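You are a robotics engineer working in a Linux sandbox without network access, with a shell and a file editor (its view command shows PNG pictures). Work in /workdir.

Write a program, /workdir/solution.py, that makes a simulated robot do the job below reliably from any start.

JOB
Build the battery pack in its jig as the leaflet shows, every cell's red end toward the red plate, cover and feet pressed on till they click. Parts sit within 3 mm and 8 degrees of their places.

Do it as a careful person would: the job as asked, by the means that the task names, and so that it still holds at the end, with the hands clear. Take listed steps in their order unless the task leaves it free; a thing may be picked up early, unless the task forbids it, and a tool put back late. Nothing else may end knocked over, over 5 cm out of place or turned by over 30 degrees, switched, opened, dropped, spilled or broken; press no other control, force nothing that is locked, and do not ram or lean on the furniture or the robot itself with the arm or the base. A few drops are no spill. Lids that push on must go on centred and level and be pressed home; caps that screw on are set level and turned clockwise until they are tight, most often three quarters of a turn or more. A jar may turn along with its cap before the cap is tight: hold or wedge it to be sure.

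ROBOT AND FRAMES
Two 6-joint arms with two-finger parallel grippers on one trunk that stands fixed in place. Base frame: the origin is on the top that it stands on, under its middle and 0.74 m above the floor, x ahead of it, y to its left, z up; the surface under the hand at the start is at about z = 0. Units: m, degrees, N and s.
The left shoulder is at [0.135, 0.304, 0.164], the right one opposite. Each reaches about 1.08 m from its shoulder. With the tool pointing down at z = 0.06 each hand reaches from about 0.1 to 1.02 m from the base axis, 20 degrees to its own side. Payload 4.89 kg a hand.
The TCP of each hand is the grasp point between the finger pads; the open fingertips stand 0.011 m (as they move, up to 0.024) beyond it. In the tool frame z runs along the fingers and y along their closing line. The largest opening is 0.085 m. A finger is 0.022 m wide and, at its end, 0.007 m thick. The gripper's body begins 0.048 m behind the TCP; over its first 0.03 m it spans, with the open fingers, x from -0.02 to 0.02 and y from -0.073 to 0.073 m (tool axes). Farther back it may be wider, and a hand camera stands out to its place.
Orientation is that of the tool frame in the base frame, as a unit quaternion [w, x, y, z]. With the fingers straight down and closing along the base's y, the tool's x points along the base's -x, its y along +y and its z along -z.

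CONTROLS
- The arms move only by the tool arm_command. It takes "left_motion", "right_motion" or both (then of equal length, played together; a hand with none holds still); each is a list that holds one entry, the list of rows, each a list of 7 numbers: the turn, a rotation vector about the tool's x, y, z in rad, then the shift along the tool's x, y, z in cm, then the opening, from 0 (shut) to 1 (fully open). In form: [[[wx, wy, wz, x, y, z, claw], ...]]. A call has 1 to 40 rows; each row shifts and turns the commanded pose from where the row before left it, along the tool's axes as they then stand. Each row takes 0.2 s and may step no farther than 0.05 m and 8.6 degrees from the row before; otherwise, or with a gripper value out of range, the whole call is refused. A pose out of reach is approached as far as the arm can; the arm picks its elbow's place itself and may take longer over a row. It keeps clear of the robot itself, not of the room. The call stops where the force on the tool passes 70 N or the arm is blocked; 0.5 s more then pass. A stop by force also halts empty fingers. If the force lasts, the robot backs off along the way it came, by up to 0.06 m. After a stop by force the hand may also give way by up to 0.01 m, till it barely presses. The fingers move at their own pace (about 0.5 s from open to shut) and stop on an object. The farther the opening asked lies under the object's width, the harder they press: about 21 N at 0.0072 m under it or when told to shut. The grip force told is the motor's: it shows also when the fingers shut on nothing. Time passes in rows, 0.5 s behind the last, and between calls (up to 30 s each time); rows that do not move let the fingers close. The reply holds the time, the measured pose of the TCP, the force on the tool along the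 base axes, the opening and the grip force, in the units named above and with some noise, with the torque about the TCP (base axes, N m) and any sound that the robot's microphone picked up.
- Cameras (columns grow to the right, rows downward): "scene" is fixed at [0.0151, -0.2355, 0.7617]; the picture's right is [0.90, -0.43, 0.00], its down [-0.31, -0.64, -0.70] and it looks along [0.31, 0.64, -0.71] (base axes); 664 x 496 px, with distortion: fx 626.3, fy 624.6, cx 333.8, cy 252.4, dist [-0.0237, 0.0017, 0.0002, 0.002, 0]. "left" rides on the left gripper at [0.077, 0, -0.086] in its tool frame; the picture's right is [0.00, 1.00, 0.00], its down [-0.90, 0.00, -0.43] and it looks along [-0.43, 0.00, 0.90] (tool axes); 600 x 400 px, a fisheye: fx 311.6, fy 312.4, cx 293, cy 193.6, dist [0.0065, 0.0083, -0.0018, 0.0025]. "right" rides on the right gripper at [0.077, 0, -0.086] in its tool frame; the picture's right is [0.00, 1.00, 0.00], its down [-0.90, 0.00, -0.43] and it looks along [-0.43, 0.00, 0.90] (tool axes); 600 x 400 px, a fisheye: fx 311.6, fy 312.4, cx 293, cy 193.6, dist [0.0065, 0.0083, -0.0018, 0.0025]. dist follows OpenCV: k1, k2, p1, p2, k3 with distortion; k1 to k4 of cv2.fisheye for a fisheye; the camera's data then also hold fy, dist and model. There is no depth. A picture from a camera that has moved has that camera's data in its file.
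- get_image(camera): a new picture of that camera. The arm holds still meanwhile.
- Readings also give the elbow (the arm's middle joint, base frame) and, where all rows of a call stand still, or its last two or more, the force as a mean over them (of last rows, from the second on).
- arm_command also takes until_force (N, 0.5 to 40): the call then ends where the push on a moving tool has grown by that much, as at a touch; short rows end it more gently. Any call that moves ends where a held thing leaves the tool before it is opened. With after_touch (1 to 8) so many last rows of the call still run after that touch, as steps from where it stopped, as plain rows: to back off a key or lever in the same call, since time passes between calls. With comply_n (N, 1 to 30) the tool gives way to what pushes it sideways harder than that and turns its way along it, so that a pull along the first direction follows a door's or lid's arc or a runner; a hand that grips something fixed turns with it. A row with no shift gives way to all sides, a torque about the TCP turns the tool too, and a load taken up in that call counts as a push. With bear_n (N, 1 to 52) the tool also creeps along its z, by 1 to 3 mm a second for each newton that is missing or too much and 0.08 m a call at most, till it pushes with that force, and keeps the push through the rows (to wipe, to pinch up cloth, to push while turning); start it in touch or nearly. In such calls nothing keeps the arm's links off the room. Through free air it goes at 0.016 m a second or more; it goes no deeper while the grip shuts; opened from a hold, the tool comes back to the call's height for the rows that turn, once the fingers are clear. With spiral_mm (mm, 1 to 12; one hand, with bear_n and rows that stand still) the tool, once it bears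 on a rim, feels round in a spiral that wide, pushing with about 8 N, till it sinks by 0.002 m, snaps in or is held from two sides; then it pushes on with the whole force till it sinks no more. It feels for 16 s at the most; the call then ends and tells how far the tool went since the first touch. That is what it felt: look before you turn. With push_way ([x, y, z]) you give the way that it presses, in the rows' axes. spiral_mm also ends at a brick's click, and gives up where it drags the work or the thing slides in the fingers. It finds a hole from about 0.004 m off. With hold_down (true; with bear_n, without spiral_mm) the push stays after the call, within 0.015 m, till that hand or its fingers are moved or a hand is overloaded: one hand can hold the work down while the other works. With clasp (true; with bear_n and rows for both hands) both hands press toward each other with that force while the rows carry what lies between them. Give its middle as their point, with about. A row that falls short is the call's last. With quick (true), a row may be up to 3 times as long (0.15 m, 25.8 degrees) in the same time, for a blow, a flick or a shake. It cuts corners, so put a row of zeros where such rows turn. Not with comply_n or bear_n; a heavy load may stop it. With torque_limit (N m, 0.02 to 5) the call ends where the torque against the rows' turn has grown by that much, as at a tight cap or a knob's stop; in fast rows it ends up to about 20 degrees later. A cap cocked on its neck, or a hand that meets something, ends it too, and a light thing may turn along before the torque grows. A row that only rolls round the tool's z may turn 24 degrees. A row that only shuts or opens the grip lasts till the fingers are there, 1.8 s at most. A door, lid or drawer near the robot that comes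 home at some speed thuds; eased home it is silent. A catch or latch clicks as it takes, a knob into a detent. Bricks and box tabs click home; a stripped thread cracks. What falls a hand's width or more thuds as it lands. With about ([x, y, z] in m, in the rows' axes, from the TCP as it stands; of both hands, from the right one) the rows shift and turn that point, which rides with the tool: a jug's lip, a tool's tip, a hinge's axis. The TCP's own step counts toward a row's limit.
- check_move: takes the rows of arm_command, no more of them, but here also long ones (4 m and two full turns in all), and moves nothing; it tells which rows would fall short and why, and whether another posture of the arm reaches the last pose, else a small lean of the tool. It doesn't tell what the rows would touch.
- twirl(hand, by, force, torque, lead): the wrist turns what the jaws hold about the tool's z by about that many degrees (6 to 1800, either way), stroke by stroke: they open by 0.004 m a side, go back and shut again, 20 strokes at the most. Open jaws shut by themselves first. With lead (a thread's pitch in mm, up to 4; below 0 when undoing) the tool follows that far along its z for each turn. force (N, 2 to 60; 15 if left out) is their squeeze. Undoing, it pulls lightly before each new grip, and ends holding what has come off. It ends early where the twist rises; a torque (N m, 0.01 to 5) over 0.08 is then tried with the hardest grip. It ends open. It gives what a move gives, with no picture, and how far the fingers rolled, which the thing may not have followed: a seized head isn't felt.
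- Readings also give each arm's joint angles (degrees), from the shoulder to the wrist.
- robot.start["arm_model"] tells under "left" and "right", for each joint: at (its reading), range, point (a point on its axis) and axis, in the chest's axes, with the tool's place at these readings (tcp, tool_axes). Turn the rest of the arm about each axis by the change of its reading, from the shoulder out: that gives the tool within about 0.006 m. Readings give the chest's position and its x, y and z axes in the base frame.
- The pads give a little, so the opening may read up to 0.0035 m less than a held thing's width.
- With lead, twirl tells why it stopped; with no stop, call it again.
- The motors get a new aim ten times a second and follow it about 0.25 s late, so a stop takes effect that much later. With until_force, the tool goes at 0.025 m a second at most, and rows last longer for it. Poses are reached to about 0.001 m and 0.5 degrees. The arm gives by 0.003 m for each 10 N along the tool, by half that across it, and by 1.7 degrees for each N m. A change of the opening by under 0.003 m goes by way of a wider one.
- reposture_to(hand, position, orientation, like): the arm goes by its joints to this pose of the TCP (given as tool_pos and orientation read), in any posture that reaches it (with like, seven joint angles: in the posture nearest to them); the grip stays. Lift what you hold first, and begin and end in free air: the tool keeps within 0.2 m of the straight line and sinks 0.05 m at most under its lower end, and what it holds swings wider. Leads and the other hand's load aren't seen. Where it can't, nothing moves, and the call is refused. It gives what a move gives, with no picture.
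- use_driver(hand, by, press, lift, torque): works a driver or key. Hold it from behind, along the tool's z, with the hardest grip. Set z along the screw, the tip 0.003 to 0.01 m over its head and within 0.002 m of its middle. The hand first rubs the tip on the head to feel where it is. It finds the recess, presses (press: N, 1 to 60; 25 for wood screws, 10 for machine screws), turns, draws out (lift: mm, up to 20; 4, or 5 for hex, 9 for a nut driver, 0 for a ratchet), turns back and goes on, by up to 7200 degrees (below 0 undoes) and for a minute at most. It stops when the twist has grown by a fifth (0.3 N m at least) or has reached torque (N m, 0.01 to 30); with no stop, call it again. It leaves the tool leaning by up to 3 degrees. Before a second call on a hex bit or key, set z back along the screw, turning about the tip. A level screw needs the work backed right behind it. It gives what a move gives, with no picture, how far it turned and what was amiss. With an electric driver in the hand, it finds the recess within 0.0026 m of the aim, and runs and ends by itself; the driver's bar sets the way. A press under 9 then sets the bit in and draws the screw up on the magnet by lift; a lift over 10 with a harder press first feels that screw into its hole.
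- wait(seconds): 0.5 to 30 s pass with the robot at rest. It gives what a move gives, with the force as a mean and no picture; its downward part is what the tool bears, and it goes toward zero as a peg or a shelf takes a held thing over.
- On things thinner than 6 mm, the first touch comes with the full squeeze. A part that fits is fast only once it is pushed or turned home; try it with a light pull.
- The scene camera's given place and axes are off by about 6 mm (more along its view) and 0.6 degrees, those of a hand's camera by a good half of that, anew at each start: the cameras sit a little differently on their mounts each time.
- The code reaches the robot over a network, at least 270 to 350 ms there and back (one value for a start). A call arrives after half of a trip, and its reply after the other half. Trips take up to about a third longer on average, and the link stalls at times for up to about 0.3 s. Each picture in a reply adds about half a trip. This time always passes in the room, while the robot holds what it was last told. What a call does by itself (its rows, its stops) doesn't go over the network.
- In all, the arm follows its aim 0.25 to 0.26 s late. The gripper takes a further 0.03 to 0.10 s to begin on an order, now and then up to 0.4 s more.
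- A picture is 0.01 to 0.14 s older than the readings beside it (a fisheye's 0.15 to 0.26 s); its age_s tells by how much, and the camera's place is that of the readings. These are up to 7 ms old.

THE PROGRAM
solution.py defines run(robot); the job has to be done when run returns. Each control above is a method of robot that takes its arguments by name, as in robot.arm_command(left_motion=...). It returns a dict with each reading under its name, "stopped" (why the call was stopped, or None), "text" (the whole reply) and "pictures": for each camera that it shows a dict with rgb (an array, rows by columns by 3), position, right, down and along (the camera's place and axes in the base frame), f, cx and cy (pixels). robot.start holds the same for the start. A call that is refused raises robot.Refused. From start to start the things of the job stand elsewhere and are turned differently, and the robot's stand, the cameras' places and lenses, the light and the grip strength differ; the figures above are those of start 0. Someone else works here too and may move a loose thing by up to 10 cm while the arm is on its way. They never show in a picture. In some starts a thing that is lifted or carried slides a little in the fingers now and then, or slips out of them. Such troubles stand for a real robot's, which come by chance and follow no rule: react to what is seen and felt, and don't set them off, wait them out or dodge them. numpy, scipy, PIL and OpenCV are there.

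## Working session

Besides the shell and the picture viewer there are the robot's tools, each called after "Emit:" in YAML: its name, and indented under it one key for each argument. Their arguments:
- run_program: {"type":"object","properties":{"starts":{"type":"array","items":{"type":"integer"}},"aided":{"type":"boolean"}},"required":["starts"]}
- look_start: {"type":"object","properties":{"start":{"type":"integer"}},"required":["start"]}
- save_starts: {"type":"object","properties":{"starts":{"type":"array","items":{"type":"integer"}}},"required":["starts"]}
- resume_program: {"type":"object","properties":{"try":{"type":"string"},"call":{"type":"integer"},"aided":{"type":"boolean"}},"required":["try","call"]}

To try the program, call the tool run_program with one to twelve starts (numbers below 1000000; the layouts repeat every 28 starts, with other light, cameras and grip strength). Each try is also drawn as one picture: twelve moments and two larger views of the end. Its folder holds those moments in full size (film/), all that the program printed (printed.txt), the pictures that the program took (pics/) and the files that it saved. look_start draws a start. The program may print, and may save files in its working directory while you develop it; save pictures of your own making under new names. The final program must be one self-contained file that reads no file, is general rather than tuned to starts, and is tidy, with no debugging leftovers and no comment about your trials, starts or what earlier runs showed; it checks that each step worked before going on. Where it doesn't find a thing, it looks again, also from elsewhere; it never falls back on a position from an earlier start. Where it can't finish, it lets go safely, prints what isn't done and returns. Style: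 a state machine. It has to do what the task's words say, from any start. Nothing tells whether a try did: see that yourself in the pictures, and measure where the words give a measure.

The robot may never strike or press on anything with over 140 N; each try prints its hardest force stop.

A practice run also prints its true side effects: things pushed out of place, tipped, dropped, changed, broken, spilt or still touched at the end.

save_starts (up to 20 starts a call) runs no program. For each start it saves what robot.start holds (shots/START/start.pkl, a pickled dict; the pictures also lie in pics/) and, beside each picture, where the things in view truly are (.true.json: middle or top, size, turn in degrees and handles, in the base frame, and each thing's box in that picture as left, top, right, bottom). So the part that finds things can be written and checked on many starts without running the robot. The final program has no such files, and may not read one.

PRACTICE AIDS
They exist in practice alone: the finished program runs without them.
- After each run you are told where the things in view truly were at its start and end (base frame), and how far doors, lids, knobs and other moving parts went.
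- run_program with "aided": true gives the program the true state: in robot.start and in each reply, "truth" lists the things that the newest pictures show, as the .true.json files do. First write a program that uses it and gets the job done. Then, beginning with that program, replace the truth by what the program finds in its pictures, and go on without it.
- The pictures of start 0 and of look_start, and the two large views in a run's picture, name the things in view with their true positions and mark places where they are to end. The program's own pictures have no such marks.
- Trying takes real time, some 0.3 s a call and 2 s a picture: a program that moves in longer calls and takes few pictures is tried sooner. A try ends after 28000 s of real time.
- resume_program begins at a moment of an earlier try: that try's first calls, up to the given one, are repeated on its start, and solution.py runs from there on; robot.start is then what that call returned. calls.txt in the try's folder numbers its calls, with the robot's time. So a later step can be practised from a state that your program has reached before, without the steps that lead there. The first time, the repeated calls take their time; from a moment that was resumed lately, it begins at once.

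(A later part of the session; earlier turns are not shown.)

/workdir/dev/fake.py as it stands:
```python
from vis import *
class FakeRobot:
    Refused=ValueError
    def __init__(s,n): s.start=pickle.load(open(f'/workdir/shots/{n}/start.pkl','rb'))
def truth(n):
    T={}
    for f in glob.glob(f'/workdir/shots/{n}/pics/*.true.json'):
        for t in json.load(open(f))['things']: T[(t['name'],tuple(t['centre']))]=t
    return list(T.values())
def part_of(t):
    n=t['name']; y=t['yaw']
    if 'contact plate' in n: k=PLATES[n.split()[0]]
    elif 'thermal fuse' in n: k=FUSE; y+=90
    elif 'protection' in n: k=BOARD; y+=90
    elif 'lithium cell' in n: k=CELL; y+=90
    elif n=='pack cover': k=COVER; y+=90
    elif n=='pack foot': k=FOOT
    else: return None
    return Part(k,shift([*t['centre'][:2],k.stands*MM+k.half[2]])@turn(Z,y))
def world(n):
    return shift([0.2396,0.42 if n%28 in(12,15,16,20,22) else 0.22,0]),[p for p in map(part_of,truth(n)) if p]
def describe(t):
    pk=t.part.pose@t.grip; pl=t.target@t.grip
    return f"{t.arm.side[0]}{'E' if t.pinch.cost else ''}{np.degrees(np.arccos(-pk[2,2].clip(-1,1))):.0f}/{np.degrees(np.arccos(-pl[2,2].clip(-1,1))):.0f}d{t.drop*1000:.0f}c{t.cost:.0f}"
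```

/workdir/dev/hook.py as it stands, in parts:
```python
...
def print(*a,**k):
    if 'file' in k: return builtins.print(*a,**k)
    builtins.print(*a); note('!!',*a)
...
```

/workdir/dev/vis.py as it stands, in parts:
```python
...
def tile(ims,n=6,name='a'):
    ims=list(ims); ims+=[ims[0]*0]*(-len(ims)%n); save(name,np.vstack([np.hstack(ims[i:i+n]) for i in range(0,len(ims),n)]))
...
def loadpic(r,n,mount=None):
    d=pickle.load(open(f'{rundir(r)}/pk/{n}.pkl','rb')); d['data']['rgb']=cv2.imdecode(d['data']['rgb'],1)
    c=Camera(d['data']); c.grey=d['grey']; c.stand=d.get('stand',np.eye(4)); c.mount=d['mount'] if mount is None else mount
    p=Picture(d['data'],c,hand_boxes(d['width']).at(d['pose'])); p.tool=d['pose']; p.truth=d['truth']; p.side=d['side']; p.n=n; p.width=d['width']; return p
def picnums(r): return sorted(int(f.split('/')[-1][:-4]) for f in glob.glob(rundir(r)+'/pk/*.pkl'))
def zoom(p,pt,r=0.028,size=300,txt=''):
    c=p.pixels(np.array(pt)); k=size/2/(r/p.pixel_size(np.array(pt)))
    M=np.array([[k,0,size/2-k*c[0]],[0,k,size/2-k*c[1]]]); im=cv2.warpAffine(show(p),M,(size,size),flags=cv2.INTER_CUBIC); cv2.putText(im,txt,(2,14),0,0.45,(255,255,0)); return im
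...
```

```bash
cd /workdir; cat src/g_job.py
```

```text
# ---------------------------------------------------------------- the job

class State(Enum):
    FIND_JIG = auto()
    CALIBRATE = auto()
    SEARCH = auto()
    PLAN = auto()
    APPROACH = auto()
    GRASP = auto()
    CARRY = auto()
    HAND_OVER = auto()
    SET_DOWN = auto()
    INSERT = auto()
    PRESS = auto()
    CHECK = auto()
    RECOVER = auto()
    FINISH = auto()
    DONE = auto()


# Where to try next, in millimetres across and along a part, when it lands on the rim of its seat.
FEELERS = ((0, 0), (0, 0), (0.8, 0), (-0.8, 0), (0, 1), (0, -1), (1.4, 0.8), (-1.4, -0.8), (1.4, -0.8), (-1.4, 0.8))
MOST_SETBACKS = 12
MOST_LOOKS = 20


class Job:
    """The state machine: each state is a method that returns the next state, or raises Trouble."""

    def __init__(self, robot):
        self.link = Link(robot)
        self.arms = [Arm(self.link, side) for side in ('left', 'right')]
        self.planner, self.bench = Planner(self.arms), Bench()
        self.calibrated = False
        self.pictures = []      # taken since anything on the bench was last moved
        self.lead = None        # where the part that is looked for was last
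        self.doubted = None     # the last part that did not look right from the hand over it
        self.part = None
        self.hold = None        # how the part is, or is about to be, held
        self.goals = []         # what the part is being carried to: the next hold, the seat or (None) the bench
        self.setbacks = 0       # since the last part was seated
        self.clicks = 0         # heard until then

    def run(self, state=State.FIND_JIG):
        while state is not State.DONE:
            state = self.step(state)

    def step(self, state):
        try:
            return getattr(self, state.name.lower())()
        except Trouble as trouble:
            print(f'{state.name}: {trouble}')
            self.setbacks += 1
            return (trouble.then or State.RECOVER) if self.setbacks < MOST_SETBACKS else State.FINISH

    @property
    def seat(self):
        return next((seat for seat in self.bench.seats if seat.part is None), None)

    # -- moving and looking

    def move(self, arm, joints, onward=()):
        """Takes the arm to the joints through free air, if it could also go on through onward. Tells whether it went."""
        for poses in islice(self.planner.routes(arm, joints), 4):
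            if arm.reaches([*poses, *onward]):
                arm.follow(poses)
                return True
        return False

    def park(self, arm):
        if abs(arm.joints - PARKED[arm.side]).max() > 5 and not self.move(arm, np.array(PARKED[arm.side], float)):
            raise Trouble(f'the {arm.side} arm finds no way aside')

    def travel(self, arm, pose, *onward):
        """Moves the tool to the pose, with the other arm out of the way. What proves out of reach is remembered."""
        if self.planner.other(arm).load is None:
            self.park(self.planner.other(arm))
        self.arm = arm
        went = self.move(arm, arm.linkage.joints(pose), onward)
        if not went:
            self.planner.mishaps[arm].append(onward[0] if onward else pose)
        return went

    def rise(self, arm):
        """Lifts the hand and its load, gently at first, until they are clear of all that is on the bench."""
        opening = max(arm.opening, arm.width)
        hand = hand_boxes(opening)
        height = self.planner.clear_height - (hand if arm.load is None else hand + arm.load).at(arm.aim).corners()[:, 2].min()
        if height > 0:
            way = difference(self.planner.lifted(arm, arm.aim[None], height, opening)[0], arm.aim)[:3]
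            heights = np.unique(np.cumsum(np.minimum(np.arange(3, 20), 10) * MM).clip(0, height))
            arm.follow(shift(heights[:, None] / height * way) @ arm.aim, rest=0)

    def look(self, target, distance, arms=None, unlike=()):
        """A picture of the target, if one can be had."""
        for arm in arms or (self.arm, self.planner.other(self.arm)):
            for pose in self.planner.viewpoints(arm, target, distance, unlike):
                arm.opening = WIDEST
                if self.travel(arm, pose):
                    return [arm.picture()]
        return []

    # -- gripping and pressing

    def holding(self, hold):
        return -3.5 * MM < hold.arm.width - hold.pinch.width * MM < 1.5 * MM

    def confirm(self, hold):
        if not self.holding(hold):
            raise Trouble(f'the {self.part.kind.name} is not between the fingers')

    def take(self, hold, pose):
        """Brings the open fingers round the part at the pose, for a flat one down to what it lies on, and shuts them."""
        arm, tool = hold.arm, pose @ hold.grip
        arm.slide(tool @ shift(-0.015 * Z), step=0.01, rest=1)
        goal = tool
        if arm.feel(tool, 6, 0.005):
            short = -(inverse(tool) @ arm.pose)[2, 3]
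            if short > 2 * MM:
                self.planner.mishaps[arm].append(tool)
                raise Trouble('the fingers met something')
            goal = tool @ shift(-(short + MM) * Z)
        arm.settle(goal, goal, (1, 0.5, 1, 1, 1, 1))
        if norm(difference(arm.pose, goal)[:3]) > 4 * MM:
            self.planner.mishaps[arm].append(tool)
            raise Trouble(f'the {arm.side} hand does not get to the {self.part.kind.name}')
        if hold.pinch.faces is ON_SIDE and hold.pinch.depth <= 5:
            arm.feel(raised(goal, -1.5 * MM), 2, 0.5 * MM)
        # The fingers centre and square the part; it keeps its place only in the plane of the pads.
        hold.grip = hold.grip @ twist(untwist(inverse(tool) @ arm.pose) * (1, 0, 1, 0, 1, 0))
        arm.set_opening(0)
        if not self.holding(hold):
            self.planner.mishaps[arm].append(tool)
        self.confirm(hold)
        arm.load = self.part.kind.box.at(inverse(hold.grip))

    def let_go(self):
        hold, self.hold = self.hold, None
        hold.arm.load = None
        hold.arm.set_opening(max(hold.arm.width, hold.pinch.width * MM) + 4 * MM)
        self.rise(hold.arm)

    def push(self, point, force, middle=None):
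        """Presses on the point with the shut fingertips. Returns how far over it they stopped.

        Given the part's middle, an end that stands high is also drawn toward it, off the rib that it has caught on.
        """
        things = self.bench.things(but=self.part)
        for arm in (self.arm, self.planner.other(self.arm)):
            for touch in self.planner.touches(arm, point, things):
                arm.opening = 0
                if self.travel(arm, raised(touch, max(self.planner.clear_height - point[2], 0.015)), touch):
                    arm.slide(raised(touch, 0.013), step=0.006, rest=0)
                    arm.feel(raised(touch, -0.006), force, 0.002)
                    height = difference(arm.pose, touch)[2]
                    if middle is not None and height > 3 * MM:
                        drawn = np.arange(6)[:, None] * MM * unit((middle - point) * (1, 1, 0))
                        arm.play(shift(drawn - 4 * MM * Z) @ arm.aim, free=False)
                    self.rise(arm)
                    note('   push %.1f' % (height * 1000), 'clicks', self.link.clicks)
                    return height
        raise Trouble(f'the {self.seat.name} cannot be reached to press it')

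    # -- states

    def find_jig(self):
        """Finds the jig in the first pictures or, failing that, in a sweep over the bench."""
        first = [arm.first_picture for arm in self.arms]
        sweep = (picture for y in (0.2, 0.4, 0, 0.3, -0.2) for picture in self.look(np.array([0.3, y, 0]), 0.33))
        for picture in chain([] if self.setbacks else first, sweep):
            jig, score = spot_jig(picture)
            jig, marks, _ = max((adjust(jig @ turn(Z, yaw), [picture], 5 * MM) for yaw in ALONG), key=lambda way: way[1])
            if score > 0.3 and marks >= 3:
                self.bench.jig = jig
                self.planner.furnish(jig)
                return State.CALIBRATE
        raise Trouble('the jig was not found')

    def calibrate(self):
        """Measures on the shell's marks how each camera sits, and makes the two arms agree about the jig."""
        jigs, self.pictures = [], []
        for arm in self.arms:
            jig, pictures = self.bench.jig, []
            for *place, distance in ((0, 0.08, 0.18), (0.03, 0, 0.22), (0, -0.08, 0.18), (-0.02, 0.04, 0.17), (0.02, -0.05, 0.2)):
                pictures += self.look(carry(jig, (*place, 0)), distance, [arm], pictures)
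            for reach in (8 * MM, 3 * MM):
                jig, marks, miss = adjust(jig, pictures, reach, [arm.camera])
            note('calibrated', arm.side, len(pictures), marks, round(miss, 2), (untwist(arm.camera.mount) * 1000).round(1), (untwist(jig) * 1000).round(1))
            if marks < 15 or miss > 0.7:
                raise Trouble(f'the {arm.side} camera does not see the marks in the shell well enough')
            grid = sheet(jig, *BENCH, 0, 0.01)
            arm.camera.grey *= np.median(np.vstack([picture.colours(grid)[picture.shows(grid)] for picture in pictures]), 0)
            jigs.append(jig)
            self.pictures += pictures
        self.bench.jig = nudge(jigs[0], difference(jigs[1], jigs[0]) / 2)
        self.planner.furnish(self.bench.jig)
        for arm, jig in zip(self.arms, jigs):
            arm.camera.stand = self.bench.jig @ inverse(jig)
            arm.aim = arm.camera.stand @ arm.aim
        self.calibrated = True
        return State.SEARCH

    def search(self):
        """Looks at the lead from three sides, then wherever the bench is least known, until nothing is missing."""
        bench, lead = self.bench, self.lead
        grid = sheet(bench.jig, *bench.stretch(*filter(bench.missing, KINDS)), 0.01, 0.02)
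        likely = (self.planner.room.distance(grid) > 0) * (1 if lead is None else np.exp(-norm(grid - lead) / 0.15))
        tried = np.zeros(grid.shape[:2])
        for looks in range(1, MOST_LOOKS + 1):
            views = tried + sum(picture.shows(grid) & (norm(grid - picture.eye) < 0.36) for picture in self.pictures)
            need = cv2.GaussianBlur(0.4 ** views * likely, (0, 0), 3, borderType=cv2.BORDER_CONSTANT)
            need += sum(np.exp(-norm(grid - hint) / 0.02) for hint in bench.hints) * 0.2 ** tried
            near = lead is not None and looks <= 3
            target = lead if near else grid[np.unravel_index(need.argmax(), need.shape)]
            tried += norm(grid - target) < 0.05
            near = near or any(norm(target - hint) < 0.03 for hint in bench.hints)
            self.pictures += self.look(target, 0.2 if near else 0.26, unlike=self.pictures[-2 if near else -1:])
            if looks >= (6 if lead is None else 3) and self.pictures:
                bench.survey(self.pictures, caution=np.interp(looks, (3, 8), (0.2, 0)))
                if not any(map(bench.missing, KINDS)):
                    break
        note('searched', looks, [(kind.name, bench.missing(kind)) for kind in KINDS if bench.missing(kind)])
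        self.pictures, self.lead, bench.hints = [], None, []
        return State.PLAN

    def plan(self):
        """Chooses the next part and its way: straight to the seat, from hand to hand, or first to a better place."""
        seat, bench, planner = self.seat, self.bench, self.planner
        if seat is None:
            return State.FINISH
        kind, targets = seat.kind, bench.targets(seat.kind)
        planner.clear_height = max(bench.things().corners()[:, 2].max() + 0.012, 0.045)
        occupant = bench.occupant(seat)
        if seat.presses < 2 and (occupant or kind in bench.upset and bench.missing(kind)):
            self.part = occupant or Part(kind, bench.jig @ seat.pose)
            return State.PRESS
        seat.presses = 0
        waiting = [bench.occupant(other) for other in bench.seats if other.part is None]
        parts = [occupant] if occupant else [part for part in bench.loose(kind) if part not in waiting]
        if not parts:
            bench.upset.add(kind)
            raise Trouble(f'the {seat.name} was not found')
        for group in ([part for part in parts if part.fallen], [part for part in parts if not part.fallen]):
            ways = [(part, hold) for part in group for hold in planner.carries(part, targets, bench.things(but=part), kind.drop)]
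            ways += [(part, *holds) for part in group if (not ways or part.pose[2, 2] < 0.5)
                     and (holds := planner.relay(part, targets, bench.things(but=part)))]
            if ways:
                return self.set_out(*min(ways, key=lambda way: way[1].cost + 1.5 * (way[1].arm is not self.arm)), seat)
            for part in group:
                if hold := self.to_clearing(part):
                    return self.set_out(part, hold, None)
        for part in bench.neighbours(parts[0]):
            if hold := self.to_clearing(part):
                return self.set_out(part, hold, None)
        self.part = parts[0]
        raise Trouble(f'there is no way to take the {kind.name} to its seat')

    def set_out(self, part, hold, *goals):
        self.part, self.hold, self.goals = part, hold, list(goals)
        return State.APPROACH

    def to_clearing(self, part):
        """A hold that takes the part to a free place from which it could go on to its seat or, if it lies, be stood up."""
        kind, planner, bench = part.kind, self.planner, self.bench
        things, targets, clearings = bench.things(but=part), bench.targets(kind), bench.clearings(part)
        for places in clearings:
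            for hold in planner.carries(part, planner.handy(kind, places), things, LONGEST_DROP)[:12]:
                moved = Part(kind, hold.target)
                if (planner.carries(moved, targets, things, kind.drop) or planner.relay(moved, targets, things)
                        or moved.pose[2, 2] < 0.5 and planner.carries(moved, clearings[0], things, LONGEST_DROP)):
                    return hold
        return None

    def approach(self):
        """Hovers over the part and makes sure that it is still there, unless a new search has just confirmed that."""
        hold, part = self.hold, self.part
        arm, pick = hold.arm, part.pose @ hold.grip
        arm.set_opening(hold.pinch.opening)
        note(self.seat.name, arm.side, 'pinch', part.kind.pinches.index(hold.pinch), 'cost %.1f drop %.1f' % (hold.cost, hold.drop * 1000), [type(g).__name__ for g in self.goals])
        if not self.travel(arm, pick @ shift(-HOVER * Z), pick, *self.planner.lifted(arm, pick[None], 0.04, arm.opening)):
            return State.PLAN
        match = fit(part.kind, part.pose, [arm.picture()], part.kind.sliding, self.bench.things(but=part))
        note('  hover', (difference(match.pose, part.pose) * 1000).round(1)[[0, 1, 5]], round(match.seen, 2), round(match.found, 2), true_near(self, match.pose))
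        if match.found > 0.5 and Part(part.kind, match.pose).apart(part) < 3.5 * MM:
            part.pose = match.pose
        elif self.doubted is None or self.doubted.apart(part) > 2 * MM:
            self.doubted = part
            self.bench.phantoms.append(part)
            raise Trouble(f'the {part.kind.name} is not where it was seen')
        self.doubted = None
        return State.GRASP

    def grasp(self):
        self.take(self.hold, self.part.pose)
        self.rise(self.hold.arm)
        self.confirm(self.hold)
        return State.CARRY

    def carry(self):
        """Takes the part over its next goal."""
        hold, goal = self.hold, self.goals[0]
        place = hold.target @ hold.grip
        above = raised(place, max(self.planner.clear_height - self.part.kind.underside(hold.target), 0))
        if not self.travel(hold.arm, above, place):
            raise Trouble(f'the {hold.arm.side} arm cannot take the {self.part.kind.name} there')
        self.confirm(hold)
        return State.SET_DOWN if goal is None else State.INSERT if goal is self.seat else State.HAND_OVER

    def hand_over(self):
        giver, taker = self.hold, self.goals[0]
        pose = giver.arm.pose @ inverse(giver.grip)
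        taker.arm.opening = taker.pinch.opening
        if not self.travel(taker.arm, pose @ taker.grip @ shift(-1.5 * HOVER * Z), pose @ taker.grip):
            raise Trouble(f'the {taker.arm.side} hand cannot reach the other')
        self.confirm(giver)
        idle = taker
        try:
            self.take(taker, pose)
            self.hold, self.goals, idle = taker, self.goals[1:], giver
        finally:
            idle.arm.load = None
            idle.arm.set_opening(idle.pinch.opening)
            idle.arm.slide(idle.arm.aim @ shift(-1.5 * HOVER * Z), step=0.006)
        self.confirm(taker)
        return State.CARRY

    def set_down(self):
        """Stands the part on the bench, to be found and taken anew."""
        hold = self.hold
        place = raised(hold.target @ hold.grip, hold.drop)
        hold.arm.slide(raised(place, 0.01), step=0.01)
        hold.arm.feel(place if hold.drop else raised(place, -2 * MM), 3, 0.002)
        self.let_go()
        self.bench.forget(self.part)
        self.lead, self.part = hold.target[:3, 3], None
        self.setbacks += 1
        return State.SEARCH

    def insert(self):
        """Looks once more at the shell and at the part in the fingers, then feels the part into its seat."""
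        hold, seat = self.hold, self.seat
        arm, kind = hold.arm, seat.kind
        picture, held = arm.picture(), arm.pose @ inverse(hold.grip)
        match = fit(kind, held, [picture], looseness(arm.pose, (2, 0.3, 1.5), (0.3, 5, 0.5)))
        slid = difference(match.pose, held)
        unslid = fit(kind, held, [picture], looseness(arm.pose, (0.5, 0.3, 0.5), (0.3, 0.7, 0.5)))
        if match.seen > 0.25 and match.found > max(0.6, unslid.found + 0.15) and (norm(slid[:3]) > 3.5 * MM or norm(slid[3:]) > np.radians(6)):
            hold.grip = inverse(match.pose) @ arm.pose
        jig, marks, _ = adjust(self.bench.jig, [picture], 2 * MM)
        target = shift(0.7 * (marks >= 3) * difference(jig @ seat.pose, hold.target)[:3]) @ hold.target
        note('  w', arm.width, 'in hand', (untwist(inverse(arm.pose) @ match.pose @ inverse(held) @ arm.pose) * 1000).round(1), round(match.seen, 2), round(match.found, 2), round(unslid.found, 2), 'jig', marks, (difference(target, hold.target)[:2] * 1000).round(1), true_near(self, held))
        place = target @ hold.grip
        height = seat.rim + 1.5 * MM - kind.underside(target)
        arm.slide(raised(place, height), step=0.01)
        arm.settle(raised(place, height), target, np.maximum(kind.slack, (0.5, 0.5, 0, 0, 0, 0)))
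        for across, along in FEELERS:
            aside = shift(target[:3, :2] @ (across * MM, along * MM)) @ place
            arm.slide(raised(aside, height), step=0.002, rest=0)
            arm.feel(raised(aside, hold.drop or -3 * MM), 8, 0.001)
            self.confirm(hold)
            height = difference(arm.pose, place)[2] + 1.5 * MM
            note('  feel', round(hold.drop * 1000, 1), (difference(arm.pose, place)[:3] * 1000).round(1), 'clicks', self.link.clicks)
            if height < hold.drop + 3 * MM:
                break
        if height > hold.drop + 4.5 * MM:
            raise Trouble(f'the {seat.name} does not go in')
        if kind is CELL:
            arm.settle(raised(place, hold.drop), target, kind.slack)
        self.part.pose = target
        self.let_go()
        return State.PRESS

    def press(self):
        """Presses the part home, at its ends too if it stands proud, and tells by touch that it is there."""
        seat, kind = self.seat, self.seat.kind
        seat.presses += 1
        middle, *ends = carry(self.bench.jig @ seat.pose, kind.thumbs * kind.half)
        force = 20 if kind.snaps else 6
        height = self.push(middle, force)
        for firmer in (1.5, 2):
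            if height > 1.5 * MM or kind.snaps and height > -2.5 * MM and self.link.clicks == self.clicks:
                for end in ends:
                    self.push(end, firmer * force, None if kind.snaps else middle)
                height = self.push(middle, firmer * force)
        if height < -2.2 * MM and self.part not in self.bench.parts:
            seat.presses, self.part = 2, None
            return State.PLAN
        if abs(height) > 2.2 * MM:
            raise Trouble(f'the {seat.name} ' + ('stands proud' if height > 0 else 'is not in its seat'))
        if kind is FOOT and self.link.clicks == self.clicks:
            self.bench.forget(self.part)
            self.doubted = Part(FOOT, self.bench.jig @ seat.pose @ INVERTED[0], fallen=True)
            self.bench.parts.append(self.doubted)
            self.part = None
            raise Trouble(f'the {seat.name} does not click and may be upside down', then=State.PLAN)
        if kind.snaps and self.link.clicks == self.clicks:
            print(f'the {seat.name} is down, but no click was heard')
        return State.CHECK

    def check(self):
        """Looks at the seated part, from up to three sides. A foot does not stand out, and its click has to do."""
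        seat, arm, pictures = self.seat, self.arm, []
        while seat.kind is not FOOT:
            if pictures:
                pictures += self.look((self.bench.jig @ seat.pose)[:3, 3], 0.17, unlike=pictures) or pictures[-1:]
            else:
                arm.opening = 0.03
                arm.slide(raised(arm.aim, 0.015))
                pictures = [arm.picture()]
            if self.bench.looks_seated(seat, self.part, pictures):
                break
            if len(pictures) == 3:
                raise Trouble(f'the {seat.name} does not look right in its seat')
        self.bench.fill(seat, self.part)
        self.part, self.setbacks, self.clicks = None, 0, self.link.clicks
        return State.PLAN

    def recover(self):
        """Sets down what is still held, or else withdraws and looks for the part anew."""
        if not self.calibrated:
            return State.FIND_JIG
        hold, part = self.hold, self.part
        if part is not None:
            self.lead = part.pose[:3, 3]
        if hold and hold.arm.load is not None and self.holding(hold):
            self.rise(hold.arm)
            things = self.bench.things(but=part)
            for places in self.bench.clearings(part):
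                ways = self.planner.placings(hold.arm, hold.pinch, hold.grip[None], 0, part, places, things, LONGEST_DROP)
                if way := min(ways, key=lambda way: way.cost, default=None):
                    self.hold, self.goals = way, [None]
                    return State.CARRY
        self.stand_down()
        if part is not None:
            self.bench.forget(part)
        self.part = None
        return State.SEARCH

    def stand_down(self):
        """Lowers a held part until it rests on something, lets go, and lifts both hands clear."""
        if self.hold:
            arm = self.hold.arm
            if arm.load is not None:
                self.lead = (arm.pose @ inverse(self.hold.grip))[:3, 3] * (1, 1, 0) + 0.01 * Z
                if self.holding(self.hold):
                    arm.feel(raised(arm.aim, -arm.load.at(arm.aim).corners()[:, 2].min()), 4, 0.004)
            self.let_go()
        for arm in self.arms:
            self.rise(arm)

    def finish(self):
        for step in (self.stand_down, *(partial(self.park, arm) for arm in self.arms)):
            try:
                step()
            except Trouble as trouble:
                print(f'FINISH: {trouble}')
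        undone = [seat.name for seat in self.bench.seats if seat.part is None]
        print(f'Not done: {", ".join(undone)}.' if undone else 'The battery pack is built.')
        return State.DONE


def run(robot):
    Job(robot).run()
```

```bash
cd /workdir; sed -n 275,318p src/d_parts.py; cat dev/build.py dev/hook.py dev/x.py dev/drop.py dev/snap.py dev/show.sh dev/re1.py dev/sub.py
```

```text
def spot(kind, rest, supports, pictures, jig, stretch, taken, most):
    """Rough poses, the likeliest first, of a part that lies as rest on a support of one of the heights.

    Places within the boxes that are taken are passed over.
    """
    key = kind.figure(rest, Z)[0]
    half = (abs(rest[:3, :3]) @ key.half)[:2]
    step = np.clip(half.min() / 2, MM, 2.5 * MM)
    reach = int(norm(half) / step) + 4
    around = np.mgrid[-reach:reach + 1, -reach:reach + 1].transpose(1, 2, 0) * step
    yaws, stencils = np.arange(0, 180, 2 * kind.swing), []
    for spin in turn(Z, yaws):
        beyond = (abs(around @ spin[:2, :2]) - half).max(-1) / step
        inside, ring = np.clip(0.5 - beyond, 0, 1), np.clip(1.5 - abs(beyond - 1.5), 0, 1)
        stencils.append(np.float32(inside / inside.sum() - ring / ring.sum()))
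    found = []
    for support in supports:
        height = support * MM - kind.underside(rest) + carry(rest, key.centre)[2]
        points = sheet(jig, *stretch, height, step)
        shares, worth = mosaic(pictures, points, key.likeness)
        scores = np.array([cv2.filter2D(shares, -1, stencil) for stencil in stencils])
        best = scores.max(0) * (cv2.blur(np.float32(worth > 0.05), stencils[0].shape) > 0.85)
        peaks = (best == cv2.dilate(best, np.ones((7, 7)))) & (best > 0.15)
        for i, j in np.argwhere(peaks[1:-1, 1:-1]) + 1:
            if taken.distance(points[i, j]) > -MM:
                found.append((best[i, j], points[i, j], yaws[scores[:, i, j].argmax()]))
    places = []
    for _, point, yaw in sorted(found, key=lambda peak: -peak[0]):
        if len(places) < most and all(norm((point - other)[:2]) > 7 * MM for other, _ in places):
            places.append((point, yaw))
    level = shift(-jig[:3, 3]) @ jig
    turns = ALONG if half.max() > 1.5 * half.min() else (0,) if rest[2, 2] > 0.5 else (0, 45, 90, 135)
    return [shift(point) @ level @ turn(Z, yaw + about) @ rest @ shift(-key.centre) for point, yaw in places for about in turns]


def right_way_up(kind, pose, pictures):
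    """The pose of a part on its side, or that pose end for end, whichever its telltale points speak for."""
    def change(way, picture):
        points = np.array(kind.telltale) * MM * (np.sign(carry(inverse(way), picture.eye)[0]), 1, 1)
        telling, plain = np.log(picture.colours(carry(way, [points, points * (1, 0.4, 1)])))
        return abs(telling - plain).mean()

    return max(pose, pose @ turn(X, 180), key=lambda way: sum(change(way, picture) for picture in pictures))

import sys,glob,re
parts=sorted(glob.glob('/workdir/src/[a-z]_*.py'))
src=''.join(open(p).read() for p in parts)
open('/workdir/dev/core.py','w').write(src)
if sys.argv[1:]: out=src+''.join('\n\n'+open('/workdir/dev/'+p.split('/')[-1]).read() for p in sys.argv[1:])
else:
    out=''.join(l for l in src.splitlines(True) if not re.match(r'\s*(if [^:]*: )?note\(',l))
    assert 'note(' not in out and 'true_near' not in out
compile(out,'solution.py','exec')
open('/workdir/solution.py','w').write(out.rstrip()+'\n')
# ---- dev hook
import time, sys, builtins, traceback
np.set_printoptions(suppress=True, linewidth=200)
_out=open('out.txt','w')
def note(*a): builtins.print(*a,file=_out,flush=True)
def print(*a,**k):
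    if 'file' in k: return builtins.print(*a,**k)
    builtins.print(*a); note('!!',*a)
class Spy:
    def __init__(s, robot): s.r=robot; s.start=robot.start; s.Refused=robot.Refused; s.n=0; s.log=open('log.txt','w'); s.truth=robot.start.get('truth')
    def __getattr__(s, name):
        def f(**kw):
            s.n+=1
            rep=getattr(s.r,name)(**kw)
            if 'truth' in rep: s.truth=rep['truth']
            opt={k:(v if 'motion' not in k else len(v[0])) for k,v in kw.items()}
            h='left' if 'left_motion' in kw else 'right'
            if f'{h}_tool_pos' in rep:
                extra=[l for l in rep['text'].split('\n') if not l.startswith(('left','right','time','chest'))]
                print(s.n,name,opt,'t',rep['time'],'pos',rep[h+'_tool_pos'],'F',rep[h+'_contact_force'],'w',rep[h+'_gripper_width'],rep[h+'_gripper_force'],rep['stopped'],extra,file=s.log,flush=True)
            else: print(s.n,name,opt,rep['text'][:200].replace('\n',' ') if name!='get_image' else '',file=s.log,flush=True)
            return rep
        return f
_picture=Arm.picture
def _pic(self):
    p=_picture(self); os.makedirs('pk',exist_ok=True)
    d=dict(p.data); d['rgb']=cv2.imencode('.png',d['rgb'])[1]
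    pickle.dump(dict(data=d,side=self.side,pose=self.pose,width=self.width,mount=self.camera.mount,stand=self.camera.stand,grey=self.camera.grey,truth=self.link.robot.truth),open(f'pk/{self.link.robot.n}.pkl','wb'))
    return p
Arm.picture=_pic
_step=Job.step
def _st(self,state):
    spy=self.link.robot
    print('==',spy.n,state.name,self.seat and self.seat.name,'cpu %.0f'%time.process_time(),file=spy.log,flush=True)
    os.makedirs('snap',exist_ok=True)
    Packer(open(f'snap/{spy.n}_{state.name}.pkl','wb')).dump((self,state.name,self.link.clicks,{k:v for k,v in self.link.readings.items() if k!='pictures'}))
    if state.name in globals().get('STOP',()): return State.DONE
    if 'meddle' in globals():
        state=meddle(self,state) or state
    return _step(self,state)
Job.step=_st
def true_near(job,pose,reach=0.02):
    T=[t for t in (job.link.robot.truth or []) if norm(np.array(t['centre'])-pose[:3,3])<reach and 'shell' not in t['name']]
    return [(t['name'][:8],(np.array(t['centre'])*1000-pose[:3,3]*1000).round().astype(int).tolist(),t['tilt'],t['yaw']) for t in T]
def run(robot):
    spy=Spy(robot); res=globals().get('RESUME')
    if res:
        link=Link(spy); job,state,link.clicks,_=unpack(res,link); state=State[state]
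        spy.n=int(os.path.basename(res).split('_')[0])
    else: job,state=Job(spy),State.FIND_JIG
    job.run(state)
_r=np.random.default_rng(); _t={}
TIMES=lambda seat:_t.setdefault(seat.name,int(_r.random()<(0.5 if 'plate' in seat.name or 'cell' in seat.name else 0.6 if seat.name=='cover' else 1)))
GIVE_UP=6
# practice harness: opens the fingers once per part, to exercise the recovery
_rng=np.random.default_rng(globals().get('SEED',int(time.time())%100000)); _count={}; _armed=[None]; _state=[None]; _noway=[0]
_fill=Bench.fill
def _fl(self,seat,part):
    note('SEATED',seat.name,true_near(_job[0],self.jig@seat.pose,0.008)); _noway[0]=0; return _fill(self,seat,part)
Bench.fill=_fl; _job=[None]
def meddle(job,state):
    if _job[0] is None and job.bench.jig is not None: pass
    _job[0]=job; last=_state[0]; _state[0]=state; seat=job.seat
    _noway[0]+=state is State.RECOVER and last is State.PLAN
    if state is State.SEARCH and (job.setbacks>=globals().get('GIVE_UP',7) or _noway[0]>=2):
        note('HARNESS gives up',seat.name); _noway[0]=0; job.setbacks=0; job.lead=None
        for p in [p for p in job.bench.loose(seat.kind) if p.fallen][:1]: job.bench.parts.remove(p)
        seat.part=Part(seat.kind,job.bench.jig@seat.pose); job.bench.upset.discard(seat.kind); return State.PLAN
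    if state is State.GRASP and job.goals[-1:]==[seat] and _count.get(seat.name,0)<TIMES(seat):
        _count[seat.name]=_count.get(seat.name,0)+1; _armed[0]=State.GRASP if _rng.random()<globals().get('LIFT',0.4) else State.CARRY
        job.setbacks=0
    if state is State.PLAN and job.link.robot.truth and _state[1:]:
        _state.pop(); name=_state.pop()
        note('  FOUND',[(p.pose[:3,3].round(3).tolist(),round(float(np.degrees(np.arccos(p.pose[2,2].clip(-1,1))))),round(float(np.degrees(np.arctan2(p.pose[1,2],p.pose[0,2])))),true_near(job,p.pose,0.012)) for p in job.bench.parts if p.kind.name==name and p.fallen])
    if state is State.SEARCH and job.bench.upset and not _state[1:]: _state.extend([list(job.bench.upset)[0].name,0])
_follow=Arm.follow
def _fol(self,poses,rest=2):
    if self.load is None or _armed[0] is not _state[0]: return _follow(self,poses,rest)
    poses=(list(poses)+[poses[-1]]*rest)[:36]
    k=len(poses)-1 if _armed[0] is State.GRASP else int(_rng.integers(0,len(poses)-1)); _armed[0]=None
    note('DROP',_state[0].name,k,len(poses),poses[k][:3,3].round(3))
    poses=(poses+[poses[-1]]*3)[:k+3]; rows=self.rows(poses); c=float(np.interp(self.width+0.008,*CLAW_WIDTHS))
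    for r in rows[k:]: r[6]=c
    rep=self.link.call('arm_command',**{f'{self.side}_motion':[rows]}); self.aim=self.pose if rep['stopped'] else poses[-1]
    self.play([self.aim],2,free=False)
    raise Trouble('harness drop')
Arm.follow=_fol
import pickle, os, io
class Packer(pickle.Pickler):
    def persistent_id(s,o):
        if isinstance(o,type) and globals().get(o.__name__) is o and o.__module__==Job.__module__: return ('class',o.__name__)
        if isinstance(o,Kind): return ('kind',KINDS.index(o))
        if isinstance(o,Pinch): return next(('pinch',i,k.pinches.index(o)) for i,k in enumerate(KINDS) if o in k.pinches)
        if isinstance(o,Link): return ('link',)
        if isinstance(o,Picture): return ('none',)
class Unpacker(pickle.Unpickler):
    def persistent_load(s,p):
        return globals()[p[1]] if p[0]=='class' else KINDS[p[1]] if p[0]=='kind' else KINDS[p[1]].pinches[p[2]] if p[0]=='pinch' else s.link if p[0]=='link' else None
def unpack(path,link=None):
    u=Unpacker(open(path,'rb')); u.link=link; job,state,clicks,readings=u.load(); job.pictures=[]; return job,state,clicks,readings
#!/bin/bash
grep -v "^   push\|^  w \|^  seated\|^calib\|^  feel\|blackness" /workdir/runs/$1/out.txt | sed 's/np.float64//g' | cut -c1-${2:-180} | uniq | awk '/cand/{c++; if(c>2) next} !/cand/{c=0} {print}'
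from vis import *
# re-run the survey and plan of a recorded search: run state-number looks
core.note=lambda *a:print(*a) if a[0].strip()=="cand" else None
for arg in sys.argv[1:]:
    r,name,i,looks=arg.split(':'); m=[n for n,s in marks(r,'SEARCH') if s.startswith(name)][int(i)]
    job=loadjob(r,f'{m}_SEARCH'); b=job.bench; b.bare=0
    P=[loadpic(r,n) for n in [n for n in picnums(r) if n>m][:int(looks)]]; t0=time.time()
    b.survey(P,np.interp(int(looks),(3,8),(0.2,0)))
    print(arg,[(p.kind.name,(p.pose[:3,3]*1000).round().tolist(),round(p.pose[2,2],2)) for p in b.parts if p.fallen],'missing',[k.name for k in KINDS if b.missing(k)],'%.0fs'%(time.time()-t0),end=' ')
    job.seat.presses=2
    try: st=job.plan(); print(st.name,job.part.kind.name,(job.part.pose[:3,3]*1000).round(),job.hold.arm.side,job.part.kind.pinches.index(job.hold.pinch),round(job.hold.cost),[type(g).__name__ for g in job.goals])
    except Trouble as t: print(t)
import glob
def sub(k,a,b):
    p=glob.glob(f'/workdir/src/{k}_*.py')[0] if len(k)==1 else k
    s=open(p).read(); assert s.count(a)>=1,(p,a); open(p,'w').write(s.replace(a,b))
def between(k,a,b,new):
    """replace from the start of a up to (not including) b"""
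    p=glob.glob(f'/workdir/src/{k}_*.py')[0]
    s=open(p).read(); i=s.index(a); j=s.index(b,i+1) if b else len(s); open(p,'w').write(s[:i]+new+s[j:])
```

```bash
cd /workdir; cat dev/vis.py dev/mc.py; ls runs | tail -20
```

```text
import sys,pickle,glob,json,time; sys.path.insert(0,'/workdir/dev')
from core import *
import core
exec(open('/workdir/dev/snap.py').read())
core.note=print; core.true_near=lambda *a:''
def save(name, rgb): cv2.imwrite(f'/workdir/view/{name}.png', np.ascontiguousarray(rgb[..., ::-1]))
def show(pic,k=1): return cv2.resize((255*np.clip(pic.rgb/pic.camera.grey*0.55,0,1)**0.75).astype(np.uint8),None,fx=k,fy=k,interpolation=cv2.INTER_CUBIC)
def draw(im,pic,kind,pose,k=1,col=(255,0,255)):
    for p in kind.figure(pose,pic.eye):
        for u in pic.pixels(p.outline(pose,pic.eye)[0]): cv2.circle(im,tuple(np.int32((u+0.5)*k)),1 if k>2 else 0,col,-1)
def crop(pic,kind,poses,size=300,txt=''):
    c=pic.pixels(poses[0][:3,3]); r=max(kind.half.max()*1.25,0.016)/pic.pixel_size(poses[0][:3,3]); k=size/2/r
    M=np.array([[k,0,size/2-k*c[0]],[0,k,size/2-k*c[1]]]); im=cv2.warpAffine(show(pic),M,(size,size),flags=cv2.INTER_CUBIC)
    for pose,col in zip(poses,[(255,0,255),(0,255,0),(255,255,0)]):
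        for p in kind.figure(pose,pic.eye):
            for u in pic.pixels(p.outline(pose,pic.eye)[0]): cv2.circle(im,tuple(np.int32(np.rint(M@[*u,1]))),1,col,-1)
    cv2.putText(im,txt,(2,14),0,0.45,(255,255,0)); return im
def tile(ims,n=6,name='a'):
    ims=list(ims); ims+=[ims[0]*0]*(-len(ims)%n); save(name,np.vstack([np.hstack(ims[i:i+n]) for i in range(0,len(ims),n)]))
def yaw(T): return np.degrees(np.arctan2(T[1,0],T[0,0]))
def pose_of(st,h):
    T=shift(st[h+'_tool_pos']); T[:3,:3]=Rotation.from_quat(np.roll(st[h+'_orientation'],-1)).as_matrix(); return T
np.set_printoptions(suppress=True, linewidth=200)
def rundir(r):
    a,_,b=str(r).partition('_'); return glob.glob(f'/workdir/runs/{int(a):03d}_start{b or "*"}')[0]
def loadpic(r,n,mount=None):
    d=pickle.load(open(f'{rundir(r)}/pk/{n}.pkl','rb')); d['data']['rgb']=cv2.imdecode(d['data']['rgb'],1)
    c=Camera(d['data']); c.grey=d['grey']; c.stand=d.get('stand',np.eye(4)); c.mount=d['mount'] if mount is None else mount
    p=Picture(d['data'],c,hand_boxes(d['width']).at(d['pose'])); p.tool=d['pose']; p.truth=d['truth']; p.side=d['side']; p.n=n; p.width=d['width']; return p
def picnums(r): return sorted(int(f.split('/')[-1][:-4]) for f in glob.glob(rundir(r)+'/pk/*.pkl'))
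def zoom(p,pt,r=0.028,size=300,txt=''):
    c=p.pixels(np.array(pt)); k=size/2/(r/p.pixel_size(np.array(pt)))
    M=np.array([[k,0,size/2-k*c[0]],[0,k,size/2-k*c[1]]]); im=cv2.warpAffine(show(p),M,(size,size),flags=cv2.INTER_CUBIC); cv2.putText(im,txt,(2,14),0,0.45,(255,255,0)); return im
def marks(r,state):
    return [(int(l.split()[1]),' '.join(l.split()[3:])) for l in open(rundir(r)+'/log.txt') if l.startswith('==') and l.split()[2]==state]

def loadjob(r,name):
    class L: pass
    l=L(); job,state,l.clicks,l.readings=unpack(f'{rundir(r)}/snap/{name}.pkl',l); return job
from fake import *
import collections
core.note=lambda *a:None
def trays(n):
    out=[]
    for p in world(n)[1]:
        if p.kind.stands:
            a,b={CELL:(20,38),BOARD:(22,70)}.get(p.kind,(21,30))
            out.append(Boxes.spanning((-a,a,-b,b,0,4)).at(raised(p.pose,-p.pose[2,3])))
    return sum(out[1:],out[0])
def scene(n,i,rng):
    job=Job(FakeRobot(n)); J,parts=world(n); job.planner.furnish(J); b=job.bench; b.jig=J; b.parts=parts
    T=trays(n); pts=sheet(J,*BENCH,0.002,b.CELL_SIZE); b.bare=(T.distance(pts)>0)*1.0
    for seat in b.seats[:i]: b.fill(seat,b.loose(seat.kind)[rng.integers(len(b.loose(seat.kind)))])
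    seat=b.seats[i]; k=seat.kind; part=b.loose(k)[rng.integers(len(b.loose(k)))]
    goal=J@seat.pose; u=0 if rng.random()<0.5 else rng.random()
    things=b.things(but=part)+T
    for _ in range(300):
        way=difference(goal,part.pose); p=nudge(part.pose,way*u*(1,1,0,0,0,1))
        p=nudge(p,[*rng.normal(size=2)*0.015,0,0,0,rng.normal()*0.35])
        rest=UPRIGHT[0] if k in (CELL,COVER) else ON_SIDE[rng.integers(2)] if k is not FOOT else [UPRIGHT[0],ON_SIDE[0],INVERTED[0]][rng.integers(3)]
        p=p@rest; p=raised(p,-k.underside(p))
        hs=np.arange(60,-1,-1)*MM; free=k.box.at(raised(p,hs)).gap(things)>-0.2*MM
        h=hs[np.argmin(free)-1] if not free.all() else 0
        p=raised(p,h)
        # stable if supported on both sides of the middle along both level axes
        g=np.array(list(product(np.linspace(-1,1,9),repeat=3)))*k.half; w=carry(p,g); low=w[:,2]<w[:,2].min()+1e-4
        s=things.distance(w[low]-1.3*MM*Z)<1.0*MM*(h>0) if h>0 else np.ones(low.sum(),bool)
        if s.sum()>=3 and cv2.pointPolygonTest(cv2.convexHull(np.float32(w[low][s,:2]*1000)),tuple(np.float32(p[:2,3]*1000).tolist()),True)>0: break
    else: return None
    part.pose=p; part.fallen=True; seat.presses=2
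    return job,part,u,h
if __name__=='__main__':
    seed=int(sys.argv[1]); which=eval(sys.argv[2]); t00=time.time()
    for s in range(seed,seed+int(sys.argv[3])):
        rng=np.random.default_rng(s); n=int(rng.integers(28)); i=int(rng.choice(which)); r=scene(n,i,rng)
        if not r: continue
        job,part,u,h=r; t0=time.time()
        try:
            st=job.plan(); res=('direct' if job.goals==[job.seat] else 'relay' if len(job.goals)==2 else 'down')+('' if job.part is part else ' OTHER')+f' p{job.part.kind.pinches.index(job.hold.pinch)} c{job.hold.cost:.0f}' if st is State.APPROACH else st.name
        except Trouble as t: res='NONE'
        print(s,'L',n,job.seat.name,'u%.1f h%.0f'%(u,h*1000),(carry(inverse(job.bench.jig),part.pose[:3,3])*1000).round()[:2],res,'%.0fs'%(time.time()-t0),flush=True)
026_start12
026_start14
026_start15
026_start22
027_start14
028_start28
028_start31
028_start33
028_start36
028_start38
028_start42
028_start45
028_start48
029_start31
030_start31
031_start14
032_start15
032_start3
033_start20
033_start7
```

```bash
cd /workdir/dev; python3 build.py snap.py hook.py; bash show.sh 033_start7 200 | tail -75; grep -n "SEARCH" ../runs/033_start7/log.txt | tail -30
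```

```text
!! PLAN: the front cell 3 was not found
HARNESS gives up front cell 3
cover left pinch 0 cost 0.2 drop 0.0 ['Seat']
  hover [-0.4  0.2 -1.9] 1.0 0.94 [('pack cov', [1, -1, 2], 0, -92.0)]
DROP CARRY 4 8 [0.273 0.22  0.075]
!! CARRY: harness drop
   cand cover [(0.73, [320, 219, 24], 0.9, 1), (0.4, [368, 195, 7], 1.0, 1), (0.4, [368, 195, 7], 1.0, 1)]
searched 3 []
  FOUND [([0.32, 0.219, 0.024], 22, -2, [('pack cov', [0, -1, 1], 22, -93.0)])]
cover left pinch 0 cost 0.6 drop 0.0 ['Seat']
  hover [-0.3  0.5  1.1] 1.0 0.91 [('pack cov', [0, -1, 1], 22, -93.0)]
!! INSERT: the cover does not go in
   cand cover [(0.81, [238, 218, 39], 1.0, 0), (0.47, [225, 199, 34], 1.0, 0), (0.4, [473, 325, 37], 1.0, 1)]
   cand cover [(0.81, [238, 218, 39], 1.0, 0), (0.47, [225, 199, 34], 1.0, 0), (0.4, [342, 163, 7], 1.0, 0)]
searched 20 [('cover', 1)]
  FOUND []
!! PLAN: the cover was not found
   cand cover [(0.59, [184, 230, 23], 0.9, 0), (0.4, [360, 303, 7], 1.0, 1), (0.4, [360, 303, 7], 1.0, 1)]
   cand cover [(0.59, [184, 230, 23], 0.9, 0), (0.4, [360, 301, 7], 1.0, 1), (0.4, [360, 301, 7], 1.0, 1)]
searched 20 [('cover', 1)]
  FOUND []
!! PLAN: the cover was not found
HARNESS gives up cover
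foot 1 left pinch 0 cost 1.5 drop 0.0 ['Seat']
  hover [-0.4  0.3  1.5] 1.0 0.99 [('pack foo', [1, -1, 1], 0, -62.0)]
DROP GRASP 7 8 [0.474 0.406 0.074]
!! GRASP: harness drop
   cand foot [(0.98, [474, 406, 5], 1.0, 1), (0.95, [474, 406, 6], 1.0, 1), (0.95, [474, 406, 6], 1.0, 1)]
searched 3 []
  FOUND []
foot 1 left pinch 0 cost 1.4 drop 0.0 ['Seat']
  hover [-0.   0.1 -0.9] 1.0 0.99 [('pack foo', [0, -1, 1], 0, -53.0)]
!! INSERT: the foot 1 does not go in
   cand foot [(0.95, [423, 389, 5], 1.0, 1), (0.92, [423, 389, 6], 1.0, 1), (0.92, [423, 389, 6], 1.0, 1)]
searched 3 []
  FOUND []
foot 1 left pinch 0 cost 0.6 drop 0.0 ['Seat']
  hover [ 0.3 -0.   0.9] 1.0 0.99 [('pack foo', [0, 0, 1], 0, -52.0)]
!! INSERT: the foot 1 does not go in
   cand foot [(0.99, [452, 382, 5], 1.0, 1), (0.96, [452, 382, 6], 1.0, 1), (0.96, [452, 382, 6], 1.0, 1)]
searched 3 []
  FOUND []
foot 1 left pinch 0 cost 0.6 drop 0.0 ['Seat']
  hover [ 0.3 -0.1  2.5] 1.0 0.98 [('pack foo', [0, -1, 1], 0, -51.0)]
!! INSERT: the foot 1 does not go in
HARNESS gives up foot 1
foot 2 right pinch 0 cost 4.8 drop 0.0 ['Seat']
  hover [ 0.2 -0.9 -1.1] 1.0 0.99 [('pack foo', [0, 1, 1], 0, -66.0)]
DROP GRASP 8 9 [0.438 0.505 0.083]
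!! GRASP: harness drop
   cand foot [(0.98, [417, 508, 5], 1.0, 1), (0.95, [417, 508, 6], 1.0, 1), (0.95, [417, 508, 6], 1.0, 1)]
searched 3 []
  FOUND []
foot 2 right pinch 0 cost 3.4 drop 0.0 ['Seat']
  hover [ 0.1  0.1 -0.6] 1.0 1.0 [('pack foo', [0, 0, 1], 180, -112.0)]
!! PRESS: the foot 2 is not in its seat
   cand foot [(0.4, [262, 370, 5], 1.0, 1), (0.4, [262, 370, 5], 1.0, 1), (0.4, [182, 290, 5], 1.0, 1)]
   cand foot [(0.41, [259, 312, 31], -0.2, 0), (0.4, [337, 430, 5], 1.0, 1), (0.4, [337, 430, 5], 1.0, 1)]
searched 5 []
  FOUND []
foot 2 right pinch 0 cost 0.2 drop 0.0 ['Seat']
  hover [-0.2  0.1  0.3] 1.0 0.99 [('pack foo', [0, 0, 1], 0, -52.0)]
!! PRESS: the foot 2 is not in its seat
   cand foot [(0.44, [257, 128, 29], 0.0, 0), (0.41, [256, 170, 34], 1.0, 1), (0.4, [197, 320, 5], 1.0, 0)]
   cand foot [(0.5, [249, 295, 34], -0.1, 1), (0.48, [255, 309, 31], 0.6, 0), (0.44, [249, 295, 34], -0.1, 1)]
searched 20 [('foot', 1)]
  FOUND []
!! PLAN: the foot 2 was not found
   cand foot [(0.4, [517, 143, 5], 1.0, 1), (0.4, [517, 143, 5], 1.0, 1), (0.4, [472, 30, 35], 1.0, 1)]
   cand foot [(0.54, [232, 120, 29], 0.3, 0), (0.53, [232, 120, 30], 0.2, 0), (0.52, [231, 120, 29], 0.9, 0)]
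searched 20 [('foot', 1)]
  FOUND []
!! PLAN: the foot 2 was not found
HARNESS gives up foot 2
!! The battery pack is built.
38:== 35 SEARCH black plate cpu 5
73:== 65 SEARCH black plate cpu 21
172:== 145 SEARCH yellow plate cpu 30
196:== 164 SEARCH yellow plate cpu 39
220:== 183 SEARCH yellow plate cpu 48
251:== 208 SEARCH yellow plate cpu 60
363:== 298 SEARCH board cpu 70
398:== 327 SEARCH board cpu 87
418:== 343 SEARCH board cpu 91
508:== 419 SEARCH fuse cpu 122
568:== 467 SEARCH back cell 1 cpu 127
669:== 549 SEARCH back cell 3 cpu 133
774:== 634 SEARCH front cell 2 cpu 138
875:== 721 SEARCH front cell 3 cpu 230
919:== 760 SEARCH front cell 3 cpu 276
939:== 775 SEARCH cover cpu 277
1001:== 830 SEARCH cover cpu 280
1069:== 893 SEARCH cover cpu 385
1130:== 949 SEARCH cover cpu 457
1145:== 960 SEARCH foot 1 cpu 458
1205:== 1011 SEARCH foot 1 cpu 462
1274:== 1071 SEARCH foot 1 cpu 466
1336:== 1124 SEARCH foot 1 cpu 470
1354:== 1138 SEARCH foot 2 cpu 470
1394:== 1170 SEARCH foot 2 cpu 474
1441:== 1209 SEARCH foot 2 cpu 481
1513:== 1276 SEARCH foot 2 cpu 549
1583:== 1341 SEARCH foot 2 cpu 609
```

```bash
cd /workdir/dev; bash show.sh 033_start7 220 | grep -n -A12 "front cell 2 " | head -40; cat > q1.py <<'E'
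from vis import *
r='33_7'
ns=[n for n in picnums(r) if n>634][:4]
P=[loadpic(r,n) for n in ns]
for p in P: print(p.n,[(t['name'][:14],np.round(np.array(t['centre'])*1000).tolist(),t['tilt'],t['yaw']) for t in p.truth if 'cell' in t['name'] or '18650' in t['name']])
tile([zoom(p,(0.265,0.25,0.025),0.07,450,str(p.n)) for p in P],2)
E
python3 q1.py
```

```text
103:front cell 2 right pinch 0 cost 2.4 drop 8.0 ['Seat']
104-  hover [ 0.1 -0.5  0.3] 1.0 0.96 [('teal lit', [0, 1, 0], 0, 3.0)]
105-DROP CARRY 9 15 [0.248 0.244 0.075]
106-!! CARRY: harness drop
107-   cand cell [(0.67, [247, 148, 19], 1.0, 0), (0.62, [323, 349, 16], 1.0, 0), (0.41, [247, 158, 19], 1.0, 0)]
108-   cand cell [(0.66, [246, 149, 23], 1.0, 0), (0.52, [247, 159, 21], 1.0, 0), (0.36, [225, 303, 18], 1.0, 0)]
109-searched 20 [('cell', 1)]
110-  FOUND []
111:front cell 2 left pinch 0 cost 2.4 drop 8.5 ['Seat']
112-  hover [ 0.2  0.1 -0.6] 1.0 0.94 [('teal lit', [0, 0, 0], 0, 3.0)]
113:SEATED front cell 2 [('teal lit', [1, 0, 0], 3, -90.0)]
114-!! PLAN: the front cell 3 was not found
115-   cand cell [(0.4, [272, 235, 13], 1.0, 0), (0.4, [272, 235, 13], 1.0, 0), (0.4, [262, 235, 13], 1.0, 0)]
116-   cand cell [(0.65, [246, 149, 21], 1.0, 0), (0.4, [223, 295, 9], 1.0, 0), (0.4, [222, 305, 9], 1.0, 0)]
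117-searched 20 [('cell', 1)]
118-  FOUND []
119-!! PLAN: the front cell 3 was not found
120-HARNESS gives up front cell 3
121-cover left pinch 0 cost 0.2 drop 0.0 ['Seat']
122-  hover [-0.4  0.2 -1.9] 1.0 0.94 [('pack cov', [1, -1, 2], 0, -92.0)]
123-DROP CARRY 4 8 [0.273 0.22  0.075]
124-!! CARRY: harness drop
125-   cand cover [(0.73, [320, 219, 24], 0.9, 1), (0.4, [368, 195, 7], 1.0, 1), (0.4, [368, 195, 7], 1.0, 1)]
637 [('teal lithium c', [325.0, 351.0, 13.0], 0, 3.0), ('teal lithium c', [274.0, 248.0, 29.0], 60, -8.0), ('teal lithium c', [247.0, 293.0, 18.0], 7, -90.0), ('teal lithium c', [247.0, 147.0, 18.0], 8, -90.0), ('teal lithium c', [248.0, 220.0, 18.0], 6, -90.0), ('teal lithium c', [226.0, 293.0, 18.0], 7, -90.0)]
640 [('teal lithium c', [325.0, 351.0, 13.0], 0, 3.0), ('teal lithium c', [274.0, 248.0, 29.0], 60, -8.0), ('teal lithium c', [247.0, 293.0, 18.0], 7, -90.0), ('teal lithium c', [247.0, 147.0, 18.0], 8, -90.0), ('teal lithium c', [248.0, 220.0, 18.0], 6, -90.0), ('teal lithium c', [226.0, 293.0, 18.0], 7, -90.0)]
643 [('teal lithium c', [325.0, 351.0, 13.0], 0, 3.0), ('teal lithium c', [274.0, 248.0, 29.0], 60, -8.0), ('teal lithium c', [247.0, 293.0, 18.0], 7, -90.0), ('teal lithium c', [247.0, 147.0, 18.0], 8, -90.0), ('teal lithium c', [248.0, 220.0, 18.0], 6, -90.0), ('teal lithium c', [226.0, 293.0, 18.0], 7, -90.0)]
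646 [('teal lithium c', [325.0, 351.0, 13.0], 0, 3.0), ('teal lithium c', [274.0, 248.0, 29.0], 60, -8.0), ('teal lithium c', [247.0, 293.0, 18.0], 7, -90.0), ('teal lithium c', [247.0, 147.0, 18.0], 8, -90.0), ('teal lithium c', [248.0, 220.0, 18.0], 6, -90.0), ('teal lithium c', [226.0, 293.0, 18.0], 7, -90.0), ('cell rest', [344.0, 254.0, 5.0], 0, -87.0)]
```

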